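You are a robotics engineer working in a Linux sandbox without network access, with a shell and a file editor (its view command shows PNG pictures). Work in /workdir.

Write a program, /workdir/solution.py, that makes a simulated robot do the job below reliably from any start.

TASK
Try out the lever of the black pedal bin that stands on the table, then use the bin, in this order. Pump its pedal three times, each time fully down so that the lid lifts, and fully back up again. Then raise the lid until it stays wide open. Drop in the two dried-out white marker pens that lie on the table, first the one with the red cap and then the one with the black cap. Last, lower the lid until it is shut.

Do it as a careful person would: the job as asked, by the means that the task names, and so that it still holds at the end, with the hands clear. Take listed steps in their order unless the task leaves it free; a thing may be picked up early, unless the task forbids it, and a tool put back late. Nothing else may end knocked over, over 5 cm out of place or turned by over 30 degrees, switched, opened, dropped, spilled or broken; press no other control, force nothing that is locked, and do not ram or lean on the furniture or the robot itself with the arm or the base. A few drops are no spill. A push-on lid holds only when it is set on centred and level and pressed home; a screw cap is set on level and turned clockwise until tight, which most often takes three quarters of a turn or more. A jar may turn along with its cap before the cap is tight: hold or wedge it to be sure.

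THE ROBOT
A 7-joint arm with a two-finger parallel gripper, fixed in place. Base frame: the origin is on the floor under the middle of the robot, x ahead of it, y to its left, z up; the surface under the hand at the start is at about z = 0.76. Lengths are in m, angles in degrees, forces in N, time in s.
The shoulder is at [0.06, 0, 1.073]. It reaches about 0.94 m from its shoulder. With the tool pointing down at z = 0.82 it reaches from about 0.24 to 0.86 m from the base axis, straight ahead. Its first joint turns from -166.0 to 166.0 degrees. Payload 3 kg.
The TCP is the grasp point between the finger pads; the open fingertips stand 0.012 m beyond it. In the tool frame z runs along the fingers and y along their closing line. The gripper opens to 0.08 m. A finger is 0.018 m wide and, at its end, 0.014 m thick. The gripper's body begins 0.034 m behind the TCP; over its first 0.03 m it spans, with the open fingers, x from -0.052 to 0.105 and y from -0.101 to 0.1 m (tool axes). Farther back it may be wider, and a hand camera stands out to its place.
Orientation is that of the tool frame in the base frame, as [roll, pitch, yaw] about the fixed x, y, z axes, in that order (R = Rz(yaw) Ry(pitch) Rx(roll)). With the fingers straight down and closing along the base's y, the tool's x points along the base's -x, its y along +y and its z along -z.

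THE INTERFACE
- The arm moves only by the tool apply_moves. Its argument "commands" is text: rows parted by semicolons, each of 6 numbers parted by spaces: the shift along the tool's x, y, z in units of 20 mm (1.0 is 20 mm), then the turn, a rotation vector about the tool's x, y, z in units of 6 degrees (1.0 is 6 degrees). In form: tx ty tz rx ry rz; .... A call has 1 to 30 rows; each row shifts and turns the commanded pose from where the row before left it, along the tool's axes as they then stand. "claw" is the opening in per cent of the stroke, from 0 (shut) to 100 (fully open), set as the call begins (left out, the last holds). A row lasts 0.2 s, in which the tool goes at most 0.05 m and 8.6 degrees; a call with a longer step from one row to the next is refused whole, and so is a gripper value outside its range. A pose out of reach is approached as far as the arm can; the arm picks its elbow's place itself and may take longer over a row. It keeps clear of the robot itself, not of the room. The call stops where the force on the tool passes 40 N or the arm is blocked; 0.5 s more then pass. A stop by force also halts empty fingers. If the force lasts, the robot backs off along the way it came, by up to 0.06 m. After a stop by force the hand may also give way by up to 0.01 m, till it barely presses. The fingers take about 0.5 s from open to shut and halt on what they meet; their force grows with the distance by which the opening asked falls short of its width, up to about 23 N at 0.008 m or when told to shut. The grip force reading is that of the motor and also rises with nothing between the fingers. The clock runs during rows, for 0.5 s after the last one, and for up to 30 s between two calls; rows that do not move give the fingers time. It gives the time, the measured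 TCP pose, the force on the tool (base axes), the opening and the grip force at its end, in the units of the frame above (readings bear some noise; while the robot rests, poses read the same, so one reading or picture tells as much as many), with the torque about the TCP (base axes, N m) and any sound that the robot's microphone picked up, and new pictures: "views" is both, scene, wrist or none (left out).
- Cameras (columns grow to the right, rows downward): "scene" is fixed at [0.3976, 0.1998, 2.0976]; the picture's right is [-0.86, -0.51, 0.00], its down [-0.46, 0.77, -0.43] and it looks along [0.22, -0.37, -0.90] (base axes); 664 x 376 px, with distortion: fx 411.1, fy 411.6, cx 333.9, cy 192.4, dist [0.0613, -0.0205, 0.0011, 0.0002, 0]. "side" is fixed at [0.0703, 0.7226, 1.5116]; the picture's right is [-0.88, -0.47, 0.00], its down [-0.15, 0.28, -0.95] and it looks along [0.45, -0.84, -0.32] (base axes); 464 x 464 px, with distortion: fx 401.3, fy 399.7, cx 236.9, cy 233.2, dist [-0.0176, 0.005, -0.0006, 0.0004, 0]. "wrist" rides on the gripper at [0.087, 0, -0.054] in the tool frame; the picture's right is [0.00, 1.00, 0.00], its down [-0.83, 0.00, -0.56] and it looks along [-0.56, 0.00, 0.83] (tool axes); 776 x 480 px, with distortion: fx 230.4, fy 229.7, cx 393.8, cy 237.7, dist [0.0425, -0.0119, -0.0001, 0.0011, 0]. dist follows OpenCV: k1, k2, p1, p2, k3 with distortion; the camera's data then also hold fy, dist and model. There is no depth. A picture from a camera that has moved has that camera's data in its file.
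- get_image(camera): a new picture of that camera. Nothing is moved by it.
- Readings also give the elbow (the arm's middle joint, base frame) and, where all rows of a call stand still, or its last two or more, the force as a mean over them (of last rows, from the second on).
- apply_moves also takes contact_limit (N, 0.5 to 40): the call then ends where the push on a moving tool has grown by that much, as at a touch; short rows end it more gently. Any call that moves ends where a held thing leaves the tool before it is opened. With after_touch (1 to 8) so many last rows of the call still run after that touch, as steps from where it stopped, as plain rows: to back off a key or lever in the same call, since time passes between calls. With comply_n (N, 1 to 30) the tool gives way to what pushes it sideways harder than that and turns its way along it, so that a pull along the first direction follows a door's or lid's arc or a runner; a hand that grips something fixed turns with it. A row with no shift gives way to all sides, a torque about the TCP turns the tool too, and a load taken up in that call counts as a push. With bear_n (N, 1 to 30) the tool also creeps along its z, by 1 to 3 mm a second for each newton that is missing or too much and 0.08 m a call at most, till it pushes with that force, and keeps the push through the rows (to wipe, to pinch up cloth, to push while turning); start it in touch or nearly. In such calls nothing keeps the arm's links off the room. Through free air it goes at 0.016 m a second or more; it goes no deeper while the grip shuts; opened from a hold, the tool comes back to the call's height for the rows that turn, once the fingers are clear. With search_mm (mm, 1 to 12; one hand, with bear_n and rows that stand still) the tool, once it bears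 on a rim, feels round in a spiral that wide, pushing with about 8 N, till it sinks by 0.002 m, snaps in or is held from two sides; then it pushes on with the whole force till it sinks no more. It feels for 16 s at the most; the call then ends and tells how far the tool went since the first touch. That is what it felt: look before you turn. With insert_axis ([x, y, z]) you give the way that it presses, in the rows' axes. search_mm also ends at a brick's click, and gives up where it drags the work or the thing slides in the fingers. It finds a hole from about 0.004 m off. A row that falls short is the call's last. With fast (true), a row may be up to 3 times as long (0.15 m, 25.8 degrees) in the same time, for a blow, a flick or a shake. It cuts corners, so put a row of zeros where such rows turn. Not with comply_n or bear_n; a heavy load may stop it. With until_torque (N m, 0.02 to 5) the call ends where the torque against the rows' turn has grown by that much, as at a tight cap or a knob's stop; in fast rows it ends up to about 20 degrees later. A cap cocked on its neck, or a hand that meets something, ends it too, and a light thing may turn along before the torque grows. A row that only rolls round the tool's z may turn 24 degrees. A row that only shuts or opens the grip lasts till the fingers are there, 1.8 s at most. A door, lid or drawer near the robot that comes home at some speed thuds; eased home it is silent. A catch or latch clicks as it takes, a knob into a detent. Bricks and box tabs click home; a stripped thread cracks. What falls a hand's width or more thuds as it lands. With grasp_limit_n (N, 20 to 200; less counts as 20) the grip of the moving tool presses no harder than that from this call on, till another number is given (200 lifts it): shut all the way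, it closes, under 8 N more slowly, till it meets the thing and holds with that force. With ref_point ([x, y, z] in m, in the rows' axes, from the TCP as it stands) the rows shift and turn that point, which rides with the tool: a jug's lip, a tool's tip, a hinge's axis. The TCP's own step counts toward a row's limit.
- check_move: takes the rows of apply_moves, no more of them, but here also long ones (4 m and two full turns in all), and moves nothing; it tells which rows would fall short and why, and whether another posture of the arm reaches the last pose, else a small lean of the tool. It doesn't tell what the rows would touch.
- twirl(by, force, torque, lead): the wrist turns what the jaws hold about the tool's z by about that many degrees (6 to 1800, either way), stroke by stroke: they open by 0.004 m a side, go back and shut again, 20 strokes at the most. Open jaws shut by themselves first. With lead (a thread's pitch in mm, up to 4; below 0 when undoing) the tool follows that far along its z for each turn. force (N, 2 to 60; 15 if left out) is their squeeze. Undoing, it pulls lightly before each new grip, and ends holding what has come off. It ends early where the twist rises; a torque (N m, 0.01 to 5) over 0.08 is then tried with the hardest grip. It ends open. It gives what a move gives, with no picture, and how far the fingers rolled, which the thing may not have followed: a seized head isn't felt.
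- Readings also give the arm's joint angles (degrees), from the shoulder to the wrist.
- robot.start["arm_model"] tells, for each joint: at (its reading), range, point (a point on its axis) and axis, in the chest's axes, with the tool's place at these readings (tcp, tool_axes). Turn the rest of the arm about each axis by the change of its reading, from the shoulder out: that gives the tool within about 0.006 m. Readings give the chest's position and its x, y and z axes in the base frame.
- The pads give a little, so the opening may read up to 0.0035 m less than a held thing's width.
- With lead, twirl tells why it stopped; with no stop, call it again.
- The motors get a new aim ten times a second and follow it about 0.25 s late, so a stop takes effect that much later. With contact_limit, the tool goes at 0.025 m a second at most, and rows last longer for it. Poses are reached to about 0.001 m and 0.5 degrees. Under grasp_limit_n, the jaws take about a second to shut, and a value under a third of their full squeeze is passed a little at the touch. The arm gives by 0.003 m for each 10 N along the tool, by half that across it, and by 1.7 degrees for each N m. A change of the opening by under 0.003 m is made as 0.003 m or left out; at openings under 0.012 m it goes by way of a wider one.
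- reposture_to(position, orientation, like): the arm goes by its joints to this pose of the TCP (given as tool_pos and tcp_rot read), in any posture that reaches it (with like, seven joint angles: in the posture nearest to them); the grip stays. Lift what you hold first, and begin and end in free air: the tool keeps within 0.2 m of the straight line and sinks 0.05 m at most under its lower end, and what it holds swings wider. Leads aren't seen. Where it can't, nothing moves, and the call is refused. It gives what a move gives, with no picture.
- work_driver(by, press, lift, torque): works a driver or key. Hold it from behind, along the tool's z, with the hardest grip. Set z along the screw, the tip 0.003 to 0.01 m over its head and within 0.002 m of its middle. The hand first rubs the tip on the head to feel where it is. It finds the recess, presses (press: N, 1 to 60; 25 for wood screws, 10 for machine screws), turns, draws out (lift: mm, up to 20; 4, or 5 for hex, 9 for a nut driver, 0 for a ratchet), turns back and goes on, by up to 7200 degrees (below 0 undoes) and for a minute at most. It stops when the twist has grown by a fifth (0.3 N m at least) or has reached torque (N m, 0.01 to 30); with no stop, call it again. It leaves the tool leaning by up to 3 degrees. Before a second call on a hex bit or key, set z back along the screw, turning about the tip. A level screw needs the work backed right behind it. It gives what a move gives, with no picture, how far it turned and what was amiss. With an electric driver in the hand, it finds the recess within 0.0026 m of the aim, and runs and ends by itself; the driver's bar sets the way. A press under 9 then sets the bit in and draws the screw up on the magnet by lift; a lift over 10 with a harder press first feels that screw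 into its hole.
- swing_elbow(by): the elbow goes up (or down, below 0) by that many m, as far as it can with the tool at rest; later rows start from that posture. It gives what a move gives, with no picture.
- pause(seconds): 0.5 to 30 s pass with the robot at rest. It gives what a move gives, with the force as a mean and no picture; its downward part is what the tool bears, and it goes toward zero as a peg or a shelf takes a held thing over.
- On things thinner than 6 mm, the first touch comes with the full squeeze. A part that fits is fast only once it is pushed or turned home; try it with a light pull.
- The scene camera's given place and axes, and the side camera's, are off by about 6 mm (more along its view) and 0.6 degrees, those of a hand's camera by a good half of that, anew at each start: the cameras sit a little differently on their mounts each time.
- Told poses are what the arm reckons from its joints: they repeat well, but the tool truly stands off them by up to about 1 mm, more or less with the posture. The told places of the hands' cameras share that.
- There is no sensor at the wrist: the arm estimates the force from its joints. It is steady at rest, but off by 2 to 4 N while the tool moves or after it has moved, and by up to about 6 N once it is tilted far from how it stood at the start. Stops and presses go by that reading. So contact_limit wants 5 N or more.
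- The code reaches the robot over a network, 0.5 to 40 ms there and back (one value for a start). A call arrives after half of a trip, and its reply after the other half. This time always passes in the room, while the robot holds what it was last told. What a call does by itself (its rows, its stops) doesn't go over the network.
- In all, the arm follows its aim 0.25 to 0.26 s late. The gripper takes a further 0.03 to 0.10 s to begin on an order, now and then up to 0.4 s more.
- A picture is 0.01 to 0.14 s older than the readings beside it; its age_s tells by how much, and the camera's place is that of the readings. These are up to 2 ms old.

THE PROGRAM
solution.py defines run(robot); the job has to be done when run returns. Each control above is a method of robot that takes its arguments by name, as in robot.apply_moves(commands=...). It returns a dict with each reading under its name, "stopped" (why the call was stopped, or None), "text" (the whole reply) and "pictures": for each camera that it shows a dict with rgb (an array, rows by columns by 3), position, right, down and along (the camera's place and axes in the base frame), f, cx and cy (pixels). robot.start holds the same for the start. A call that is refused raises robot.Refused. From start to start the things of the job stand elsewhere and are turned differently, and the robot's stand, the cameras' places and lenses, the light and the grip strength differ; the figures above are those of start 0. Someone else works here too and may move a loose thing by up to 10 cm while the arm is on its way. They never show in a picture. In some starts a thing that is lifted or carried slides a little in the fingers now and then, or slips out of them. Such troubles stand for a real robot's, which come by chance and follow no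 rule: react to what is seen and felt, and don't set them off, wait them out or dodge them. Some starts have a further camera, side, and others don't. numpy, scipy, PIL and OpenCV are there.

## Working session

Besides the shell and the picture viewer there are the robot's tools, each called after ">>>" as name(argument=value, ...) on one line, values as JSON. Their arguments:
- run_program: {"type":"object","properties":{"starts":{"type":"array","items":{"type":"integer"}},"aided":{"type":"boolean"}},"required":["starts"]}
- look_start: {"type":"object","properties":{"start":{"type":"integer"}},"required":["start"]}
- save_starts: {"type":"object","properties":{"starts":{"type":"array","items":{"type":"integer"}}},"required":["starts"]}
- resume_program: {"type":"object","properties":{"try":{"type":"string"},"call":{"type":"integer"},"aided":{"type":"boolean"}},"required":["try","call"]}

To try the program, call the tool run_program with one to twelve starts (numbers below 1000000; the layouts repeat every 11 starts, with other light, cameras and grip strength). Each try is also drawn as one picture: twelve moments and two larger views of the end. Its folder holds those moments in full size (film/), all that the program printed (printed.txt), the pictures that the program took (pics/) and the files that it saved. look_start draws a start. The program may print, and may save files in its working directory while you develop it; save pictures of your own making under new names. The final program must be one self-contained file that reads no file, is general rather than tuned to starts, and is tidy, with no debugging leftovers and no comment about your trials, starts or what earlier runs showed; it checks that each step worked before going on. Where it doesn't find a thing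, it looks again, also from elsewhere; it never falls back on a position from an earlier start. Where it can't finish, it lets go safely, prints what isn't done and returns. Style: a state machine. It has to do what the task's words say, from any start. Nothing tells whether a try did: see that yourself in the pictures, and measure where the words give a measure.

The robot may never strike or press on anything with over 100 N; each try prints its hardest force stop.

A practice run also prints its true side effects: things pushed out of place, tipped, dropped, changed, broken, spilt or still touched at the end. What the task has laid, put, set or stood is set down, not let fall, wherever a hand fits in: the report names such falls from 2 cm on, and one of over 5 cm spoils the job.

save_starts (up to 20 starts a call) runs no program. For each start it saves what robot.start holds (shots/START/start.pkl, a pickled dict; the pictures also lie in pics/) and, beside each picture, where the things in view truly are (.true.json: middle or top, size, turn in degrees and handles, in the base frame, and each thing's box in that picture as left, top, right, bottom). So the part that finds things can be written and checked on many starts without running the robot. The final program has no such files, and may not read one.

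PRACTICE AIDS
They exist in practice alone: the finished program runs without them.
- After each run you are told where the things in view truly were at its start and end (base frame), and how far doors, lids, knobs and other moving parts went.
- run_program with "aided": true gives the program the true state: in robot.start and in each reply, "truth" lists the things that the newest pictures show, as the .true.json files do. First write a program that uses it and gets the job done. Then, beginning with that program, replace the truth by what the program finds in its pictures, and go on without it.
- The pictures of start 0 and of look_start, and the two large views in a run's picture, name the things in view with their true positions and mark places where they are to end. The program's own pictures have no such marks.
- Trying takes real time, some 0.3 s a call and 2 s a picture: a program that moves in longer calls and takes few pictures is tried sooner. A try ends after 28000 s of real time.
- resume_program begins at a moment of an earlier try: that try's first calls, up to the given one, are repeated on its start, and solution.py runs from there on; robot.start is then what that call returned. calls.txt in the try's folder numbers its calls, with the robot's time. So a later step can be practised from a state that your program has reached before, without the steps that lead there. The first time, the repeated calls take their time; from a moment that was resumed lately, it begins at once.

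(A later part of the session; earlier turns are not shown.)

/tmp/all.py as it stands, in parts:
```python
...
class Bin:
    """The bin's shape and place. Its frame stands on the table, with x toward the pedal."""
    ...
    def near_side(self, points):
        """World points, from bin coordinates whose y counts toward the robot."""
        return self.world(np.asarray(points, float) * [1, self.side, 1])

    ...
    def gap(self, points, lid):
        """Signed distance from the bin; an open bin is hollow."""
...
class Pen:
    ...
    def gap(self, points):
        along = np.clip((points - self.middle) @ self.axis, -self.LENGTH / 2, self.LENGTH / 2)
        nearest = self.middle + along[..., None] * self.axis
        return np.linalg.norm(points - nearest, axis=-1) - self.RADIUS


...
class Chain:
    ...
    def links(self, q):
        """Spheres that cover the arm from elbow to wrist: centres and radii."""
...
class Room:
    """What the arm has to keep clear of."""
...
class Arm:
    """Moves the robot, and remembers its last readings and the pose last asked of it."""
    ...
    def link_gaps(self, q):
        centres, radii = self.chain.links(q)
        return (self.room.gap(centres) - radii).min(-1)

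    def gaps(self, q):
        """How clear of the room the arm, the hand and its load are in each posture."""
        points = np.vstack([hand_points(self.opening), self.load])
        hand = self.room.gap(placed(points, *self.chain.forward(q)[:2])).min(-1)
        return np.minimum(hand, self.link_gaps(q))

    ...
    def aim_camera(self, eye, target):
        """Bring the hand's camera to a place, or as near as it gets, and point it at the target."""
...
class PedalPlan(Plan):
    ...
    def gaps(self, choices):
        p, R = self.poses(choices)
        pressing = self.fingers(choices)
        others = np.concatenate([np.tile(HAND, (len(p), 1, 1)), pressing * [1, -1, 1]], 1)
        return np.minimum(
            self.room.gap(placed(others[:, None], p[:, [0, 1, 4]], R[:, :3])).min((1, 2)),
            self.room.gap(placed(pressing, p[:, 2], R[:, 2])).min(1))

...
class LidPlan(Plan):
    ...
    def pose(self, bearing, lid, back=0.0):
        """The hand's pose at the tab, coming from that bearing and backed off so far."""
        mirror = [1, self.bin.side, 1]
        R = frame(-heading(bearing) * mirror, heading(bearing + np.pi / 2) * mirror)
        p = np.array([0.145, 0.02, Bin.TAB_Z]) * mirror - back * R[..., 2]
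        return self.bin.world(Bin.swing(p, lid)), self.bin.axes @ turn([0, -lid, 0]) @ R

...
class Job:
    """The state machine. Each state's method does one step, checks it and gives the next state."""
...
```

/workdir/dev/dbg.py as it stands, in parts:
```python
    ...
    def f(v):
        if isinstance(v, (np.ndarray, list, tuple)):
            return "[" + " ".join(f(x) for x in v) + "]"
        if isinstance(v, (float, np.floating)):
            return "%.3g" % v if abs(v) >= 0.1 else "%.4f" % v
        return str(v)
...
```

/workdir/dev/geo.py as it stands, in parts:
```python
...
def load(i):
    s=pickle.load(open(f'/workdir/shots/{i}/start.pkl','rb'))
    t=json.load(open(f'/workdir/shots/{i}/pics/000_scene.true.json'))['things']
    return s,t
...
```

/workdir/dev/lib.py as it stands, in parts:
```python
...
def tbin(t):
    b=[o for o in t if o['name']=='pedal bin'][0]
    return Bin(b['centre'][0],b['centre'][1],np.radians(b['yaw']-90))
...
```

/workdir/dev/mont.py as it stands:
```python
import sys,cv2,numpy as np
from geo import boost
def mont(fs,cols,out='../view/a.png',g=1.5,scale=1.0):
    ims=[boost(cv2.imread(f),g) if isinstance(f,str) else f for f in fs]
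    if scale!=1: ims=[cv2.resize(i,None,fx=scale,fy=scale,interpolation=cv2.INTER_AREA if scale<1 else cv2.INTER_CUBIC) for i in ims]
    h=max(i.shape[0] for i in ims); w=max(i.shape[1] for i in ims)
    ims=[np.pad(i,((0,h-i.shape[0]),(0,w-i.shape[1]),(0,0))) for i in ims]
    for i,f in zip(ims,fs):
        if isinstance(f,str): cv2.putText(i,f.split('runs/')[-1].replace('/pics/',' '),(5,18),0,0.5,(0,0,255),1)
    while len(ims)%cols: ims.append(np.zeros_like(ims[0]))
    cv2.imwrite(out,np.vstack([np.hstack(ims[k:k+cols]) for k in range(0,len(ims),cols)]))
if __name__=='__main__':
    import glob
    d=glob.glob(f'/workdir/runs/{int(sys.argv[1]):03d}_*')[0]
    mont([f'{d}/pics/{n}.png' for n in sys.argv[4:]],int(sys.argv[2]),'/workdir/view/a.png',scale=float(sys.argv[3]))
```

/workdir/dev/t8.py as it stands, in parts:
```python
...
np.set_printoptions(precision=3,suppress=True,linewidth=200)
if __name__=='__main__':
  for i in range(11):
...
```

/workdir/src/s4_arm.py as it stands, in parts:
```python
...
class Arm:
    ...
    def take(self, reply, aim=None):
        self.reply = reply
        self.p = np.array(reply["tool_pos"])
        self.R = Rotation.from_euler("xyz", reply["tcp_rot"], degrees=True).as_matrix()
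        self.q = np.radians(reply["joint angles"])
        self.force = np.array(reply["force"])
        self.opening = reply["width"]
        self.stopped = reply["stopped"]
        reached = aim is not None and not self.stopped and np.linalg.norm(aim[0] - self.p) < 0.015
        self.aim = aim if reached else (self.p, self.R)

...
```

```bash
cd /workdir; cat runs/008_start0/dbg.txt; echo; cat runs/008_start4/dbg.txt; ls runs/008_start4 runs/008_start4/pics | grep -v json | tr '\n' ' '; head -40 runs/008_start4/calls.txt | cut -c1-200
```

```text
0 SURVEY
8 SURVEY
37 bin [0.757 -0.0503 1.57] [0.645 0.45 0.419 0.701 0.461]
37 pen black 0.633 [0.416 -0.0826 0.769] [-0.715 -0.699 -0.0000]
37 pen red 0.624 [0.591 -0.13 0.769] [-0.239 -0.971 -0.0000]
37 pen black 0.0740 [0.865 -0.557 0.769] [-0.998 -0.0567 -0.0000]
37 pen black 0.0721 [0.864 -0.479 0.769] [0.998 0.0616 0.0000]
37 pen black 0.0655 [0.467 0.322 0.769] [0.994 -0.105 -0.0000]
37 pen black 0.0343 [0.309 0.0112 0.769] [-0.0832 -0.997 -0.0000]
37 pen black 0.0341 [0.399 -0.477 0.769] [-0.203 0.979 0.0000]
37 pen black 0.0286 [0.461 0.261 0.769] [0.985 -0.174 -0.0000]
37 pen black 0.0270 [0.511 -0.406 0.769] [-0.838 0.546 0.0000]
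37 pen black 0.0204 [0.384 -0.469 0.769] [-0.618 0.786 0.0000]
37 PUMP
37 pedal [0.45 0.0557 0.224 0.167 0.0313 0.948] [0.0165] [42.8 15.3 -22.8 108 -21.5 65.3 108]
49 confirm [-0.625 -1.51 -3.07] 0.518
58 press [-0.487 -0.193 29.4] 0.0056 [-4.8 -0.3 13.9] True
59 press [-0.587 -0.193 29.6] 0.0074 [-6.1 -0.4 17.2] True
68 stroke True 1.19 0.0000 True False
71 press [-1.89 -0.193 29.1] 0.0059 [-4.1 -0.6 13.2] True
72 press [-1.79 -0.0931 29.4] 0.0076 [-3.4 -0.1 16] True
81 stroke True 1.19 0.0000 True False
84 press [-3.09 0.107 29.2] 0.0058 [-2.4 -0.4 8.2] True
85 press [-3.09 0.107 29.5] 0.0075 [-2.9 -0.4 12.4] True
94 stroke True 1.19 0.0000 False False
97 RAISE
97 lid 53.1 [96.9 18.7 -71.7 126 -96.9 58.7 48.1]
103 confirm [-0.682 4.54 -4.21] 0.677
103 lid seen 0.0000
113 swung None [2.8 0.6 -1.2] False
117 lid now 1.66
117 FETCH
124 pen red 0.645 [0.592 -0.133 0.769] [-0.242 -0.97 -0.0000]
124 pen black 0.641 [0.415 -0.0826 0.769] [-0.716 -0.699 -0.0000]
124 pick [0.0150 -0.123 -0.23 -0.0006 -0.445] [0.0167] [-28.5 5.8 7 132 18.1 44.1 -104]
132 pen red 0.559 [0.591 -0.123 0.769] [-0.22 -0.976 -0.0000]
134 SURVEY

0 SURVEY
22 bin [0.57 -0.56 0.79] [0.602 0.425 0.428 0.713 0.436]
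22 pen red 0.695 [0.169 -0.555 0.769] [0.982 -0.189 0.0000]
22 pen black 0.501 [0.187 -0.345 0.769] [-0.177 -0.984 -0.0000]
22 pen black 0.113 [-0.0947 -0.573 0.769] [-0.769 0.64 0.0000]
22 pen black 0.0682 [0.554 -0.101 0.769] [0.592 -0.806 -0.0000]
22 pen red 0.0661 [0.206 -0.559 0.769] [0.995 -0.103 -0.0000]
22 pen black 0.0173 [0.217 -0.226 0.769] [-0.942 -0.335 -0.0000]
22 pen black 0.0046 [0.0027 -0.939 0.769] [0.295 0.956 0.0000]
22 pen black 0.0000 [0.0866 -0.785 0.769] [0.32 -0.947 -0.0000]
22 PUMP
22 pedal [0.31 0.123 0.547 0.163 0.0380 0.785] [-0.0053] [-21.4 19.8 -6.94 101 -19.5 59.3 85.5]
33 confirm [0.202 0.228 3.21] 0.642
38 SURVEY
63 bin [0.57 -0.559 0.79] [0.59 0.492 0.438 0.72 0.448]
63 pen red 0.66 [0.169 -0.554 0.769] [0.983 -0.182 0.0000]
63 pen black 0.501 [0.186 -0.344 0.769] [-0.222 -0.975 -0.0000]
63 pen black 0.158 [-0.0839 -0.576 0.769] [-0.541 0.841 0.0000]
63 pen black 0.0656 [0.555 -0.101 0.769] [0.596 -0.803 -0.0000]
63 pen red 0.0504 [0.167 -0.554 0.769] [-0.993 0.12 0.0000]
63 pen black 0.0266 [0.67 -0.335 0.769] [0.0031 -1 -0.0000]
63 pen black 0.0170 [0.216 -0.227 0.769] [-0.942 -0.335 -0.0000]
63 PUMP
63 pedal [0.299 0.161 0.517 0.161 0.0374 0.754] [-0.0054] [-46.2 19.8 20.6 103 -30.7 58.8 94.4]
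75 confirm [0.195 0.0567 2.16] 0.624
84 press [1.31 -0.48 29.2] 0.0058 [-5.6 -2.4 9.9] True
85 press [1.21 -0.48 29.7] 0.0073 [-8.2 -0.4 12.4] True
94 stroke True 1.19 0.0698 True False
97 press [1.21 -0.98 29] 0.0060 [-6.1 -0.7 10.1] True
106 stroke True 1.19 0.0698 True False
110 press [1.01 -1.88 29] 0.0060 [-3.1 -1.3 8.4] True
119 stroke True 1.19 0.0349 False False
121 RAISE
121 lid 53 [-53.5 19.5 40.6 115 -114 80.3 39.8]
127 confirm [0.0923 0.816 -12.6] 0.664
127 lid seen 0.0000
137 swung None [-0.1 -3.1 0.3] False
141 lid now 1.66
141 FETCH
147 pen red 0.572 [0.17 -0.555 0.769] [0.983 -0.185 -0.0000]
147 pen red 0.505 [0.169 -0.556 0.769] [0.975 -0.222 -0.0000]
147 pen black 0.123 [-0.0631 -0.598 0.769] [0.0023 1 0.0000]
147 pick [0.0019 0.0911 0.123 0.0000 1] [0.0219] [-79.6 12 -1.49 123 -8.85 47.5 -69.6]
154 pen red 0.52 [0.172 -0.555 0.769] [0.984 -0.178 -0.0000]
159 grip 0.0157 28.2 [0.2 0.9 -0.7]
161 DROP
161 drop [-0.0252 0.0910 -1.46 0.0022 0.0067 -0.0112] [0.0252] [-51.1 19.8 5.99 69.5 -4.64 86.1 -142]
172 confirm [0.48 -1.17 5.34] 0.632
178 released True True
187 FETCH
196 pen black 0.538 [0.194 -0.303 0.769] [0.176 0.984 0.0000]
196 pick [0.0000 0.0198 0.188 -0.0012 -0.408] [0.0220] [-71.5 -27.9 -1.01 165 5.55 52.3 22.9]
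202 pen black 0.513 [0.186 -0.347 0.769] [-0.181 -0.983 -0.0000]
204 SURVEY
runs/008_start4: calls.txt dbg.txt film film.png pics printed.txt solution.py  runs/008_start4/pics: 000_scene.png 000_side.png 000_wrist.png 002_wrist.png 003_scene.png 009_wrist.png 012_wrist.png 016_wrist.png 020_wrist.png 021_scene.png 025_wrist.png 030_wrist.png 033_wrist.png 034_scene.png 039_wrist.png 042_wrist.png 046_wrist.png 050_wrist.png 051_scene.png 056_wrist.png 061_scene.png 066_scene.png 068_scene.png 073_scene.png 075_scene.png 080_scene.png 086_wrist.png 094_wrist.png 099_wrist.png 103_wrist.png 114_wrist.png 123_wrist.png 129_wrist.png 133_wrist.png 138_wrist.png 141_wrist.png 142_scene.png 1 1.1 s apply_moves
2 1.9 s apply_moves
3 1.9 s get_image
4 4.0 s reposture_to
5 5.4 s reposture_to
6 6.8 s reposture_to
7 8.0 s reposture_to
8 8.7 s apply_moves
9 10.4 s reposture_to
10 12.2 s reposture_to
11 12.9 s apply_moves
12 15.5 s reposture_to
13 17.8 s reposture_to
14 18.6 s apply_moves
15 19.9 s reposture_to
16 21.2 s reposture_to
17 22.0 s apply_moves
18 23.3 s get_image
19 31.1 s reposture_to
20 32.2 s apply_moves
21 32.9 s apply_moves
22 36.4 s apply_moves
23 38.3 s apply_moves
24 41.0 s reposture_to
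25 41.8 s apply_moves
26 42.9 s apply_moves
27 43.6 s apply_moves
28 43.7 s get_image
29 45.9 s reposture_to
30 47.5 s reposture_to
31 49.0 s reposture_to
32 49.7 s apply_moves
33 51.4 s reposture_to
34 53.1 s reposture_to
35 53.9 s apply_moves
36 56.3 s reposture_to
37 58.7 s reposture_to
38 59.5 s apply_moves
39 60.8 s reposture_to
40 62.3 s reposture_to
```

View /workdir/runs/008_start4/film.png

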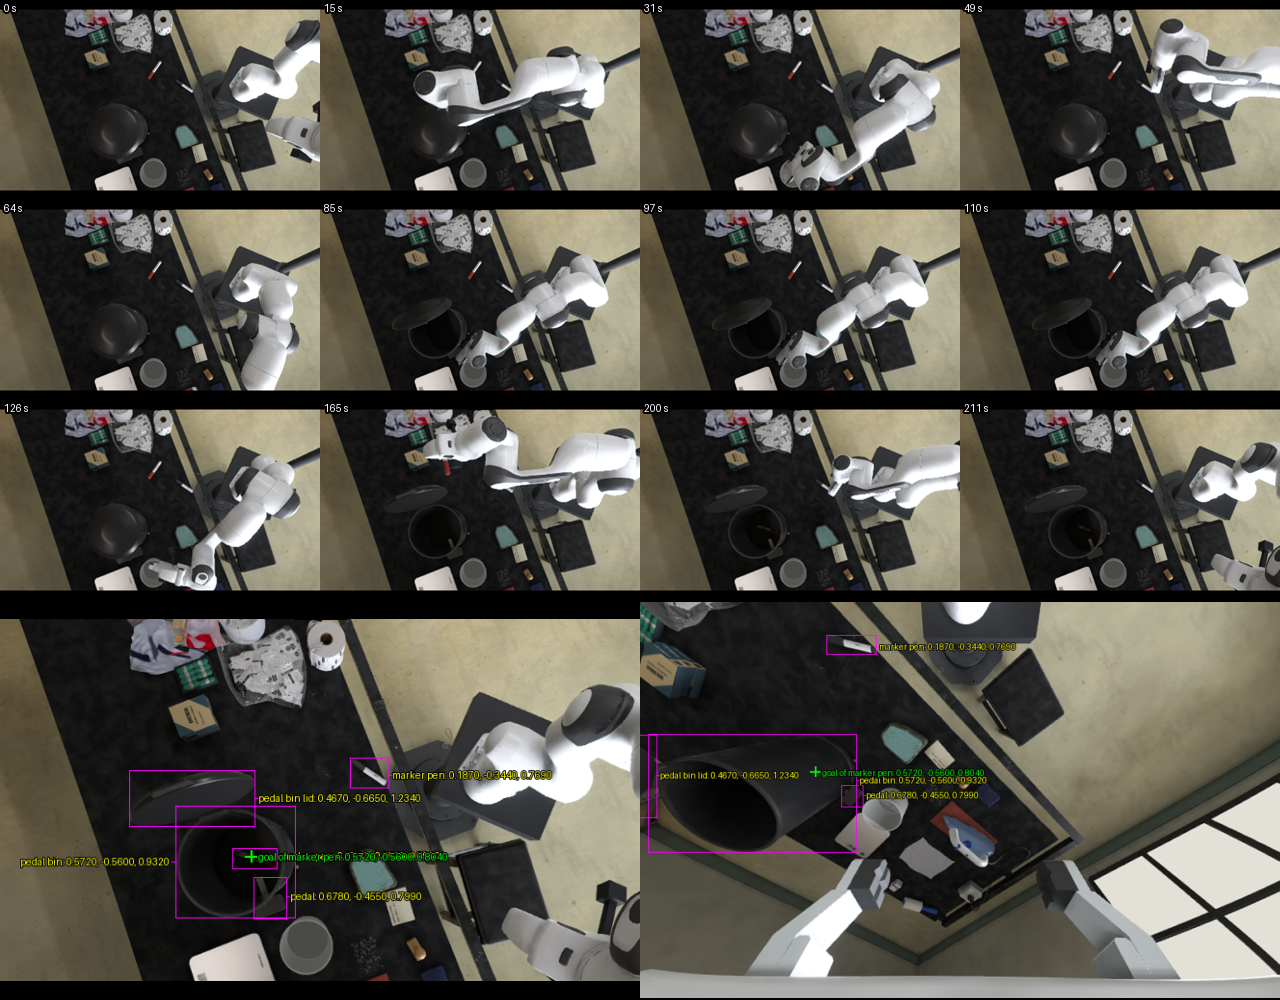

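```bash
cd /workdir/dev; python3 - <<'E'
from mont import *
r='/workdir/runs/008_start'
mont([r+'4/pics/%03d_wrist.png'%k for k in (25,103,114,123,129,133)]+[r+'0/pics/'+f for f in sorted(__import__('os').listdir(r+'0/pics')) if f.endswith('wrist.png')][-3:-1],2,'/workdir/view/a.png',scale=0.9)
E
ls ../runs/008_start0/pics | grep png | tr '\n' ' '
```

```text
000_scene.png 000_side.png 000_wrist.png 002_wrist.png 003_scene.png 007_wrist.png 013_wrist.png 015_wrist.png 016_scene.png 021_wrist.png 026_wrist.png 031_wrist.png 034_wrist.png 035_scene.png 040_wrist.png 045_scene.png 050_scene.png 053_scene.png 058_scene.png 061_scene.png 066_scene.png 073_wrist.png 082_wrist.png 088_wrist.png 093_wrist.png 100_wrist.png 102_wrist.png 104_scene.png 
```

View /workdir/view/a.png

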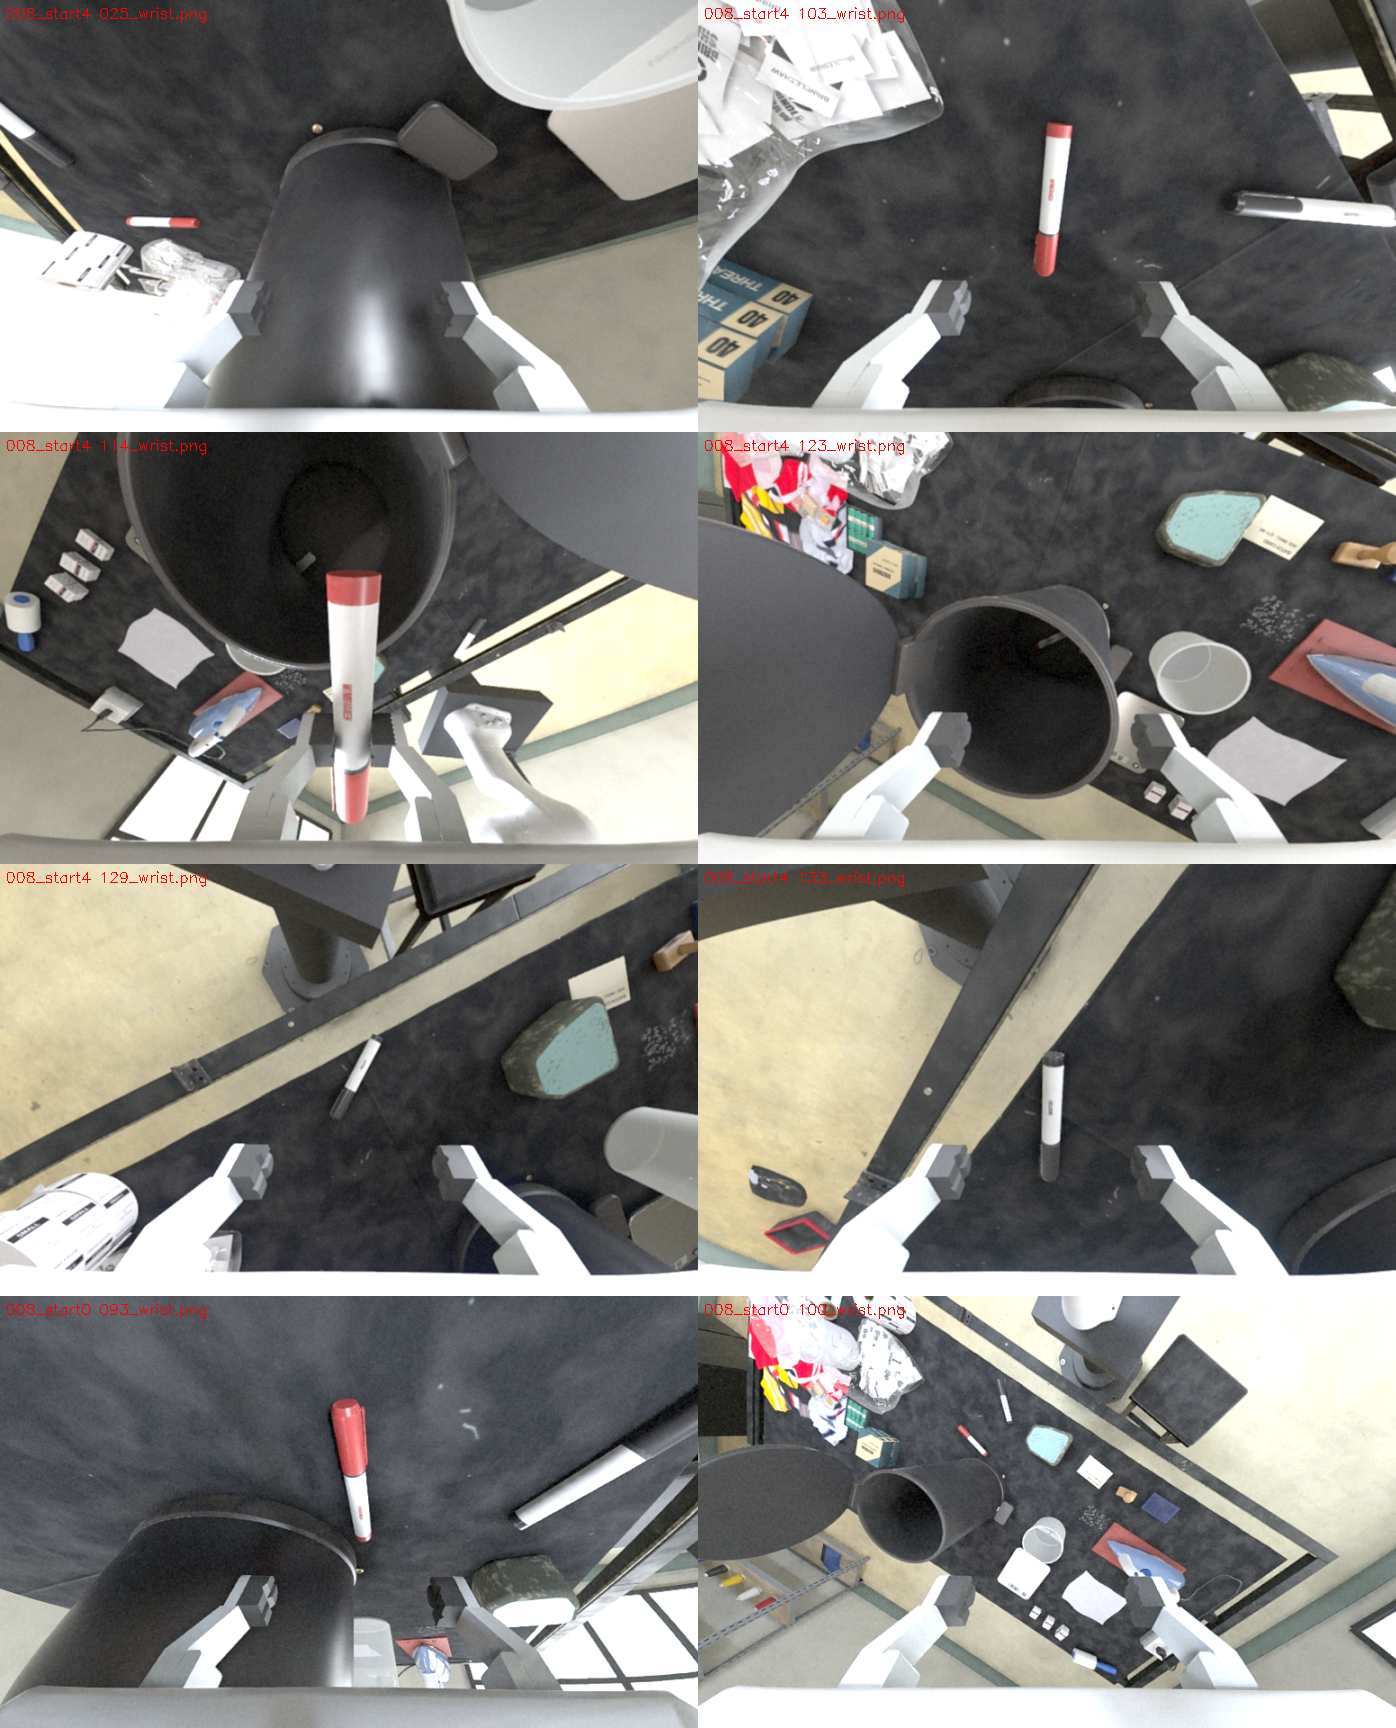

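```bash
cd /workdir/dev; cat > t10.py <<'E'
from t8 import *
class Fake:
    class Refused(Exception): pass
    def __init__(s,start): s.start=start; s.n=0; s.log=[]
    def reposture_to(s,position,like,orientation):
        s.n+=1; s.log.append(position)
        return dict(tool_pos=position,tcp_rot=orientation,**{'joint angles':like},force=[0,0,0],width=0.08,stopped=None,text='')
if __name__=='__main__':
  for i in range(11):
   for seed in range(3):
    st,t=load(i); B=tbin(t); room=Room(); room.bin=B; r=Fake(st); arm=Arm(r,room); arm.random=np.random.default_rng(seed)
    spot=B.pose[:2]; F=Bin(*spot,np.arctan2(spot[1],spot[0])+B.side*np.pi/2); out=[]
    for fr,(e,tg) in [(F,v) for v in Job.TABLE_VIEWS]+[(B,v) for v in Job.PEDAL_VIEWS]:
        r.n=0
        try: arm.aim_camera(fr.near_side(e),fr.near_side(tg)); out.append('%d %.2f %s'%(r.n,arm.gaps(arm.q[None])[0],np.degrees(arm.q).astype(int)))
        except Trouble as x: out.append('!!'+str(x))
    if seed==0 or '!!' in ''.join(out): print(i,' | '.join(out))
E
python3 t10.py; python3 - <<'E'
from geo import *
import pickle
s,t=load(0); m=s['arm_model']; print(np.array(m['range']))
E
```

```text
0 3 0.04 [ 15 -55 -14 142 -19  88   0] | !!found no clear way for the arm | 4 0.06 [  7  30   3  51   2 108  25] | 2 0.12 [ 48  37   1  64 -38 123  47]
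0 3 0.04 [ 17 -57  -7 147 -28  87 -12] | !!found no clear way for the arm | 4 0.06 [ 11  30  -3  51   5 108  24] | 2 0.12 [ 48  37   1  64 -38 123  47]
1 2 0.06 [ 20 -46 -14 138 -19  84  -1] | 3 0.16 [-32  39  -5  42  27 131 -21] | 2 0.06 [  7  35   1  45  13 103  45] | 2 0.15 [ 47  42   0  49 -33 117  63]
1 4 0.03 [ 16 -49  -5 144 -27  80 -16] | !!found no clear way for the arm | 4 0.06 [ 10  35  -5  44  17 103  44] | 2 0.15 [ 46  43   2  49 -35 118  64]
2 2 0.06 [-88 -37  14 132  19  85 -19] | 2 0.16 [-79  22   6  65   3 105 -64] | 2 0.06 [-46  38   9  41   9 103  47] | 2 0.13 [  4  54  -8  37 -39 127  34]
3 3 0.06 [-88 -39  14 133  19  85 -19] | 2 0.16 [-75  21   1  67   4 105 -65] | 2 0.06 [-41  35   0  45  15 102  44] | 2 0.13 [  3  55  -4  35 -41 128  35]
4 4 0.06 [-87 -38  14 132  19  85 -19] | 2 0.16 [-73  22   0  66   5 105 -65] | 2 0.06 [-40  40   0  37  15 105  45] | 2 0.16 [  0  37  -2  58 -32 112  63]
5 3 0.04 [ 14 -56 -14 143 -18  89   0] | !!found no clear way for the arm | 4 0.07 [ 16  34  -1  45  -8 115   5] | 1 0.12 [ 50  35   0  67 -37 122  47]
5 3 0.04 [ 17 -59  -6 148 -27  88 -12] | !!found no clear way for the arm | 4 0.07 [ 16  34  -1  45  -7 115   4] | 1 0.12 [ 49  35   0  67 -37 122  47]
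6 3 0.07 [-92 -38  14 132  19  85 -19] | 2 0.16 [-78  22   0  66   5 105 -65] | 2 0.06 [-45  30   0  54  16  98  42] | 2 0.13 [ -2  37   2  63 -42 119  44]
7 2 0.03 [-70 -33   0 130  10  81 -10] | 2 0.15 [-79  27   3  57   4 108 -64] | 2 0.06 [-50  45  15  30   6 107  48] | 2 0.13 [ -2  43   0  54 -43 120  40]
8 2 0.07 [-95 -49   8 139  20  92 -21] | 3 0.15 [-91  33   0  54  22 130 -23] | 3 0.07 [-36  26   4  57  -9 110   6] | 2 0.13 [ -1  26   5  81 -38 117  51]
9 3 0.06 [ 19 -46 -14 138 -19  84  -1] | 3 0.16 [-33  40  -5  42  27 131 -21] | 2 0.06 [  7  34   1  46  13 102  45] | 2 0.15 [ 47  41   0  52 -33 116  64]
10 3 0.07 [-95 -44  12 136  20  89 -21] | 3 0.15 [-81  30  -3  54  14 122 -46] | 2 0.06 [-38  32  -3  48   7 109  23] | 2 0.13 [  0  31   1  74 -39 117  47]
[[-164.  164.]
 [ -99.   99.]
 [-164.  164.]
 [   6.  174.]
 [-164.  164.]
 [ -33.  179.]
 [-209.  119.]]
```

```bash
cd /workdir/dev; cat > t11.py <<'E'
from t10 import *
i=0; st,t=load(i); B=tbin(t); room=Room(); room.bin=B; r=Fake(st); arm=Arm(r,room)
spot=B.pose[:2]; F=Bin(*spot,np.arctan2(spot[1],spot[0])+B.side*np.pi/2)
e,tg=Job.TABLE_VIEWS[0]; arm.aim_camera(F.near_side(e),F.near_side(tg))
goal=np.radians([-32,39,-5,42,27,131,-21])
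qs=np.linspace(arm.q,goal,16); print(arm.gaps(qs)); print(arm.link_gaps(qs))
c,rad=arm.chain.links(qs[:1]); print(c[0],room.gap(c[0])-rad)
E
python3 t11.py
```

```text
[0.043 0.032 0.032 0.042 0.063 0.09  0.123 0.159 0.192 0.182 0.168 0.155 0.143 0.134 0.129 0.13 ]
[0.043 0.032 0.032 0.042 0.063 0.09  0.123 0.159 0.192 0.186 0.178 0.171 0.165 0.16  0.157 0.156]
[[-0.148 -0.017  1.332]
 [-0.134 -0.134  1.307]
 [-0.058 -0.083  1.403]
 [ 0.012 -0.075  1.405]
 [ 0.075 -0.008  1.399]
 [ 0.152  0.026  1.398]
 [ 0.232  0.03   1.401]
 [ 0.239 -0.039  1.41 ]
 [ 0.328 -0.039  1.409]
 [ 0.325 -0.033  1.454]
 [ 0.284 -0.043  1.414]] [0.043 0.148 0.134 0.167 0.183 0.216 0.222 0.23  0.274 0.31  0.257]
```

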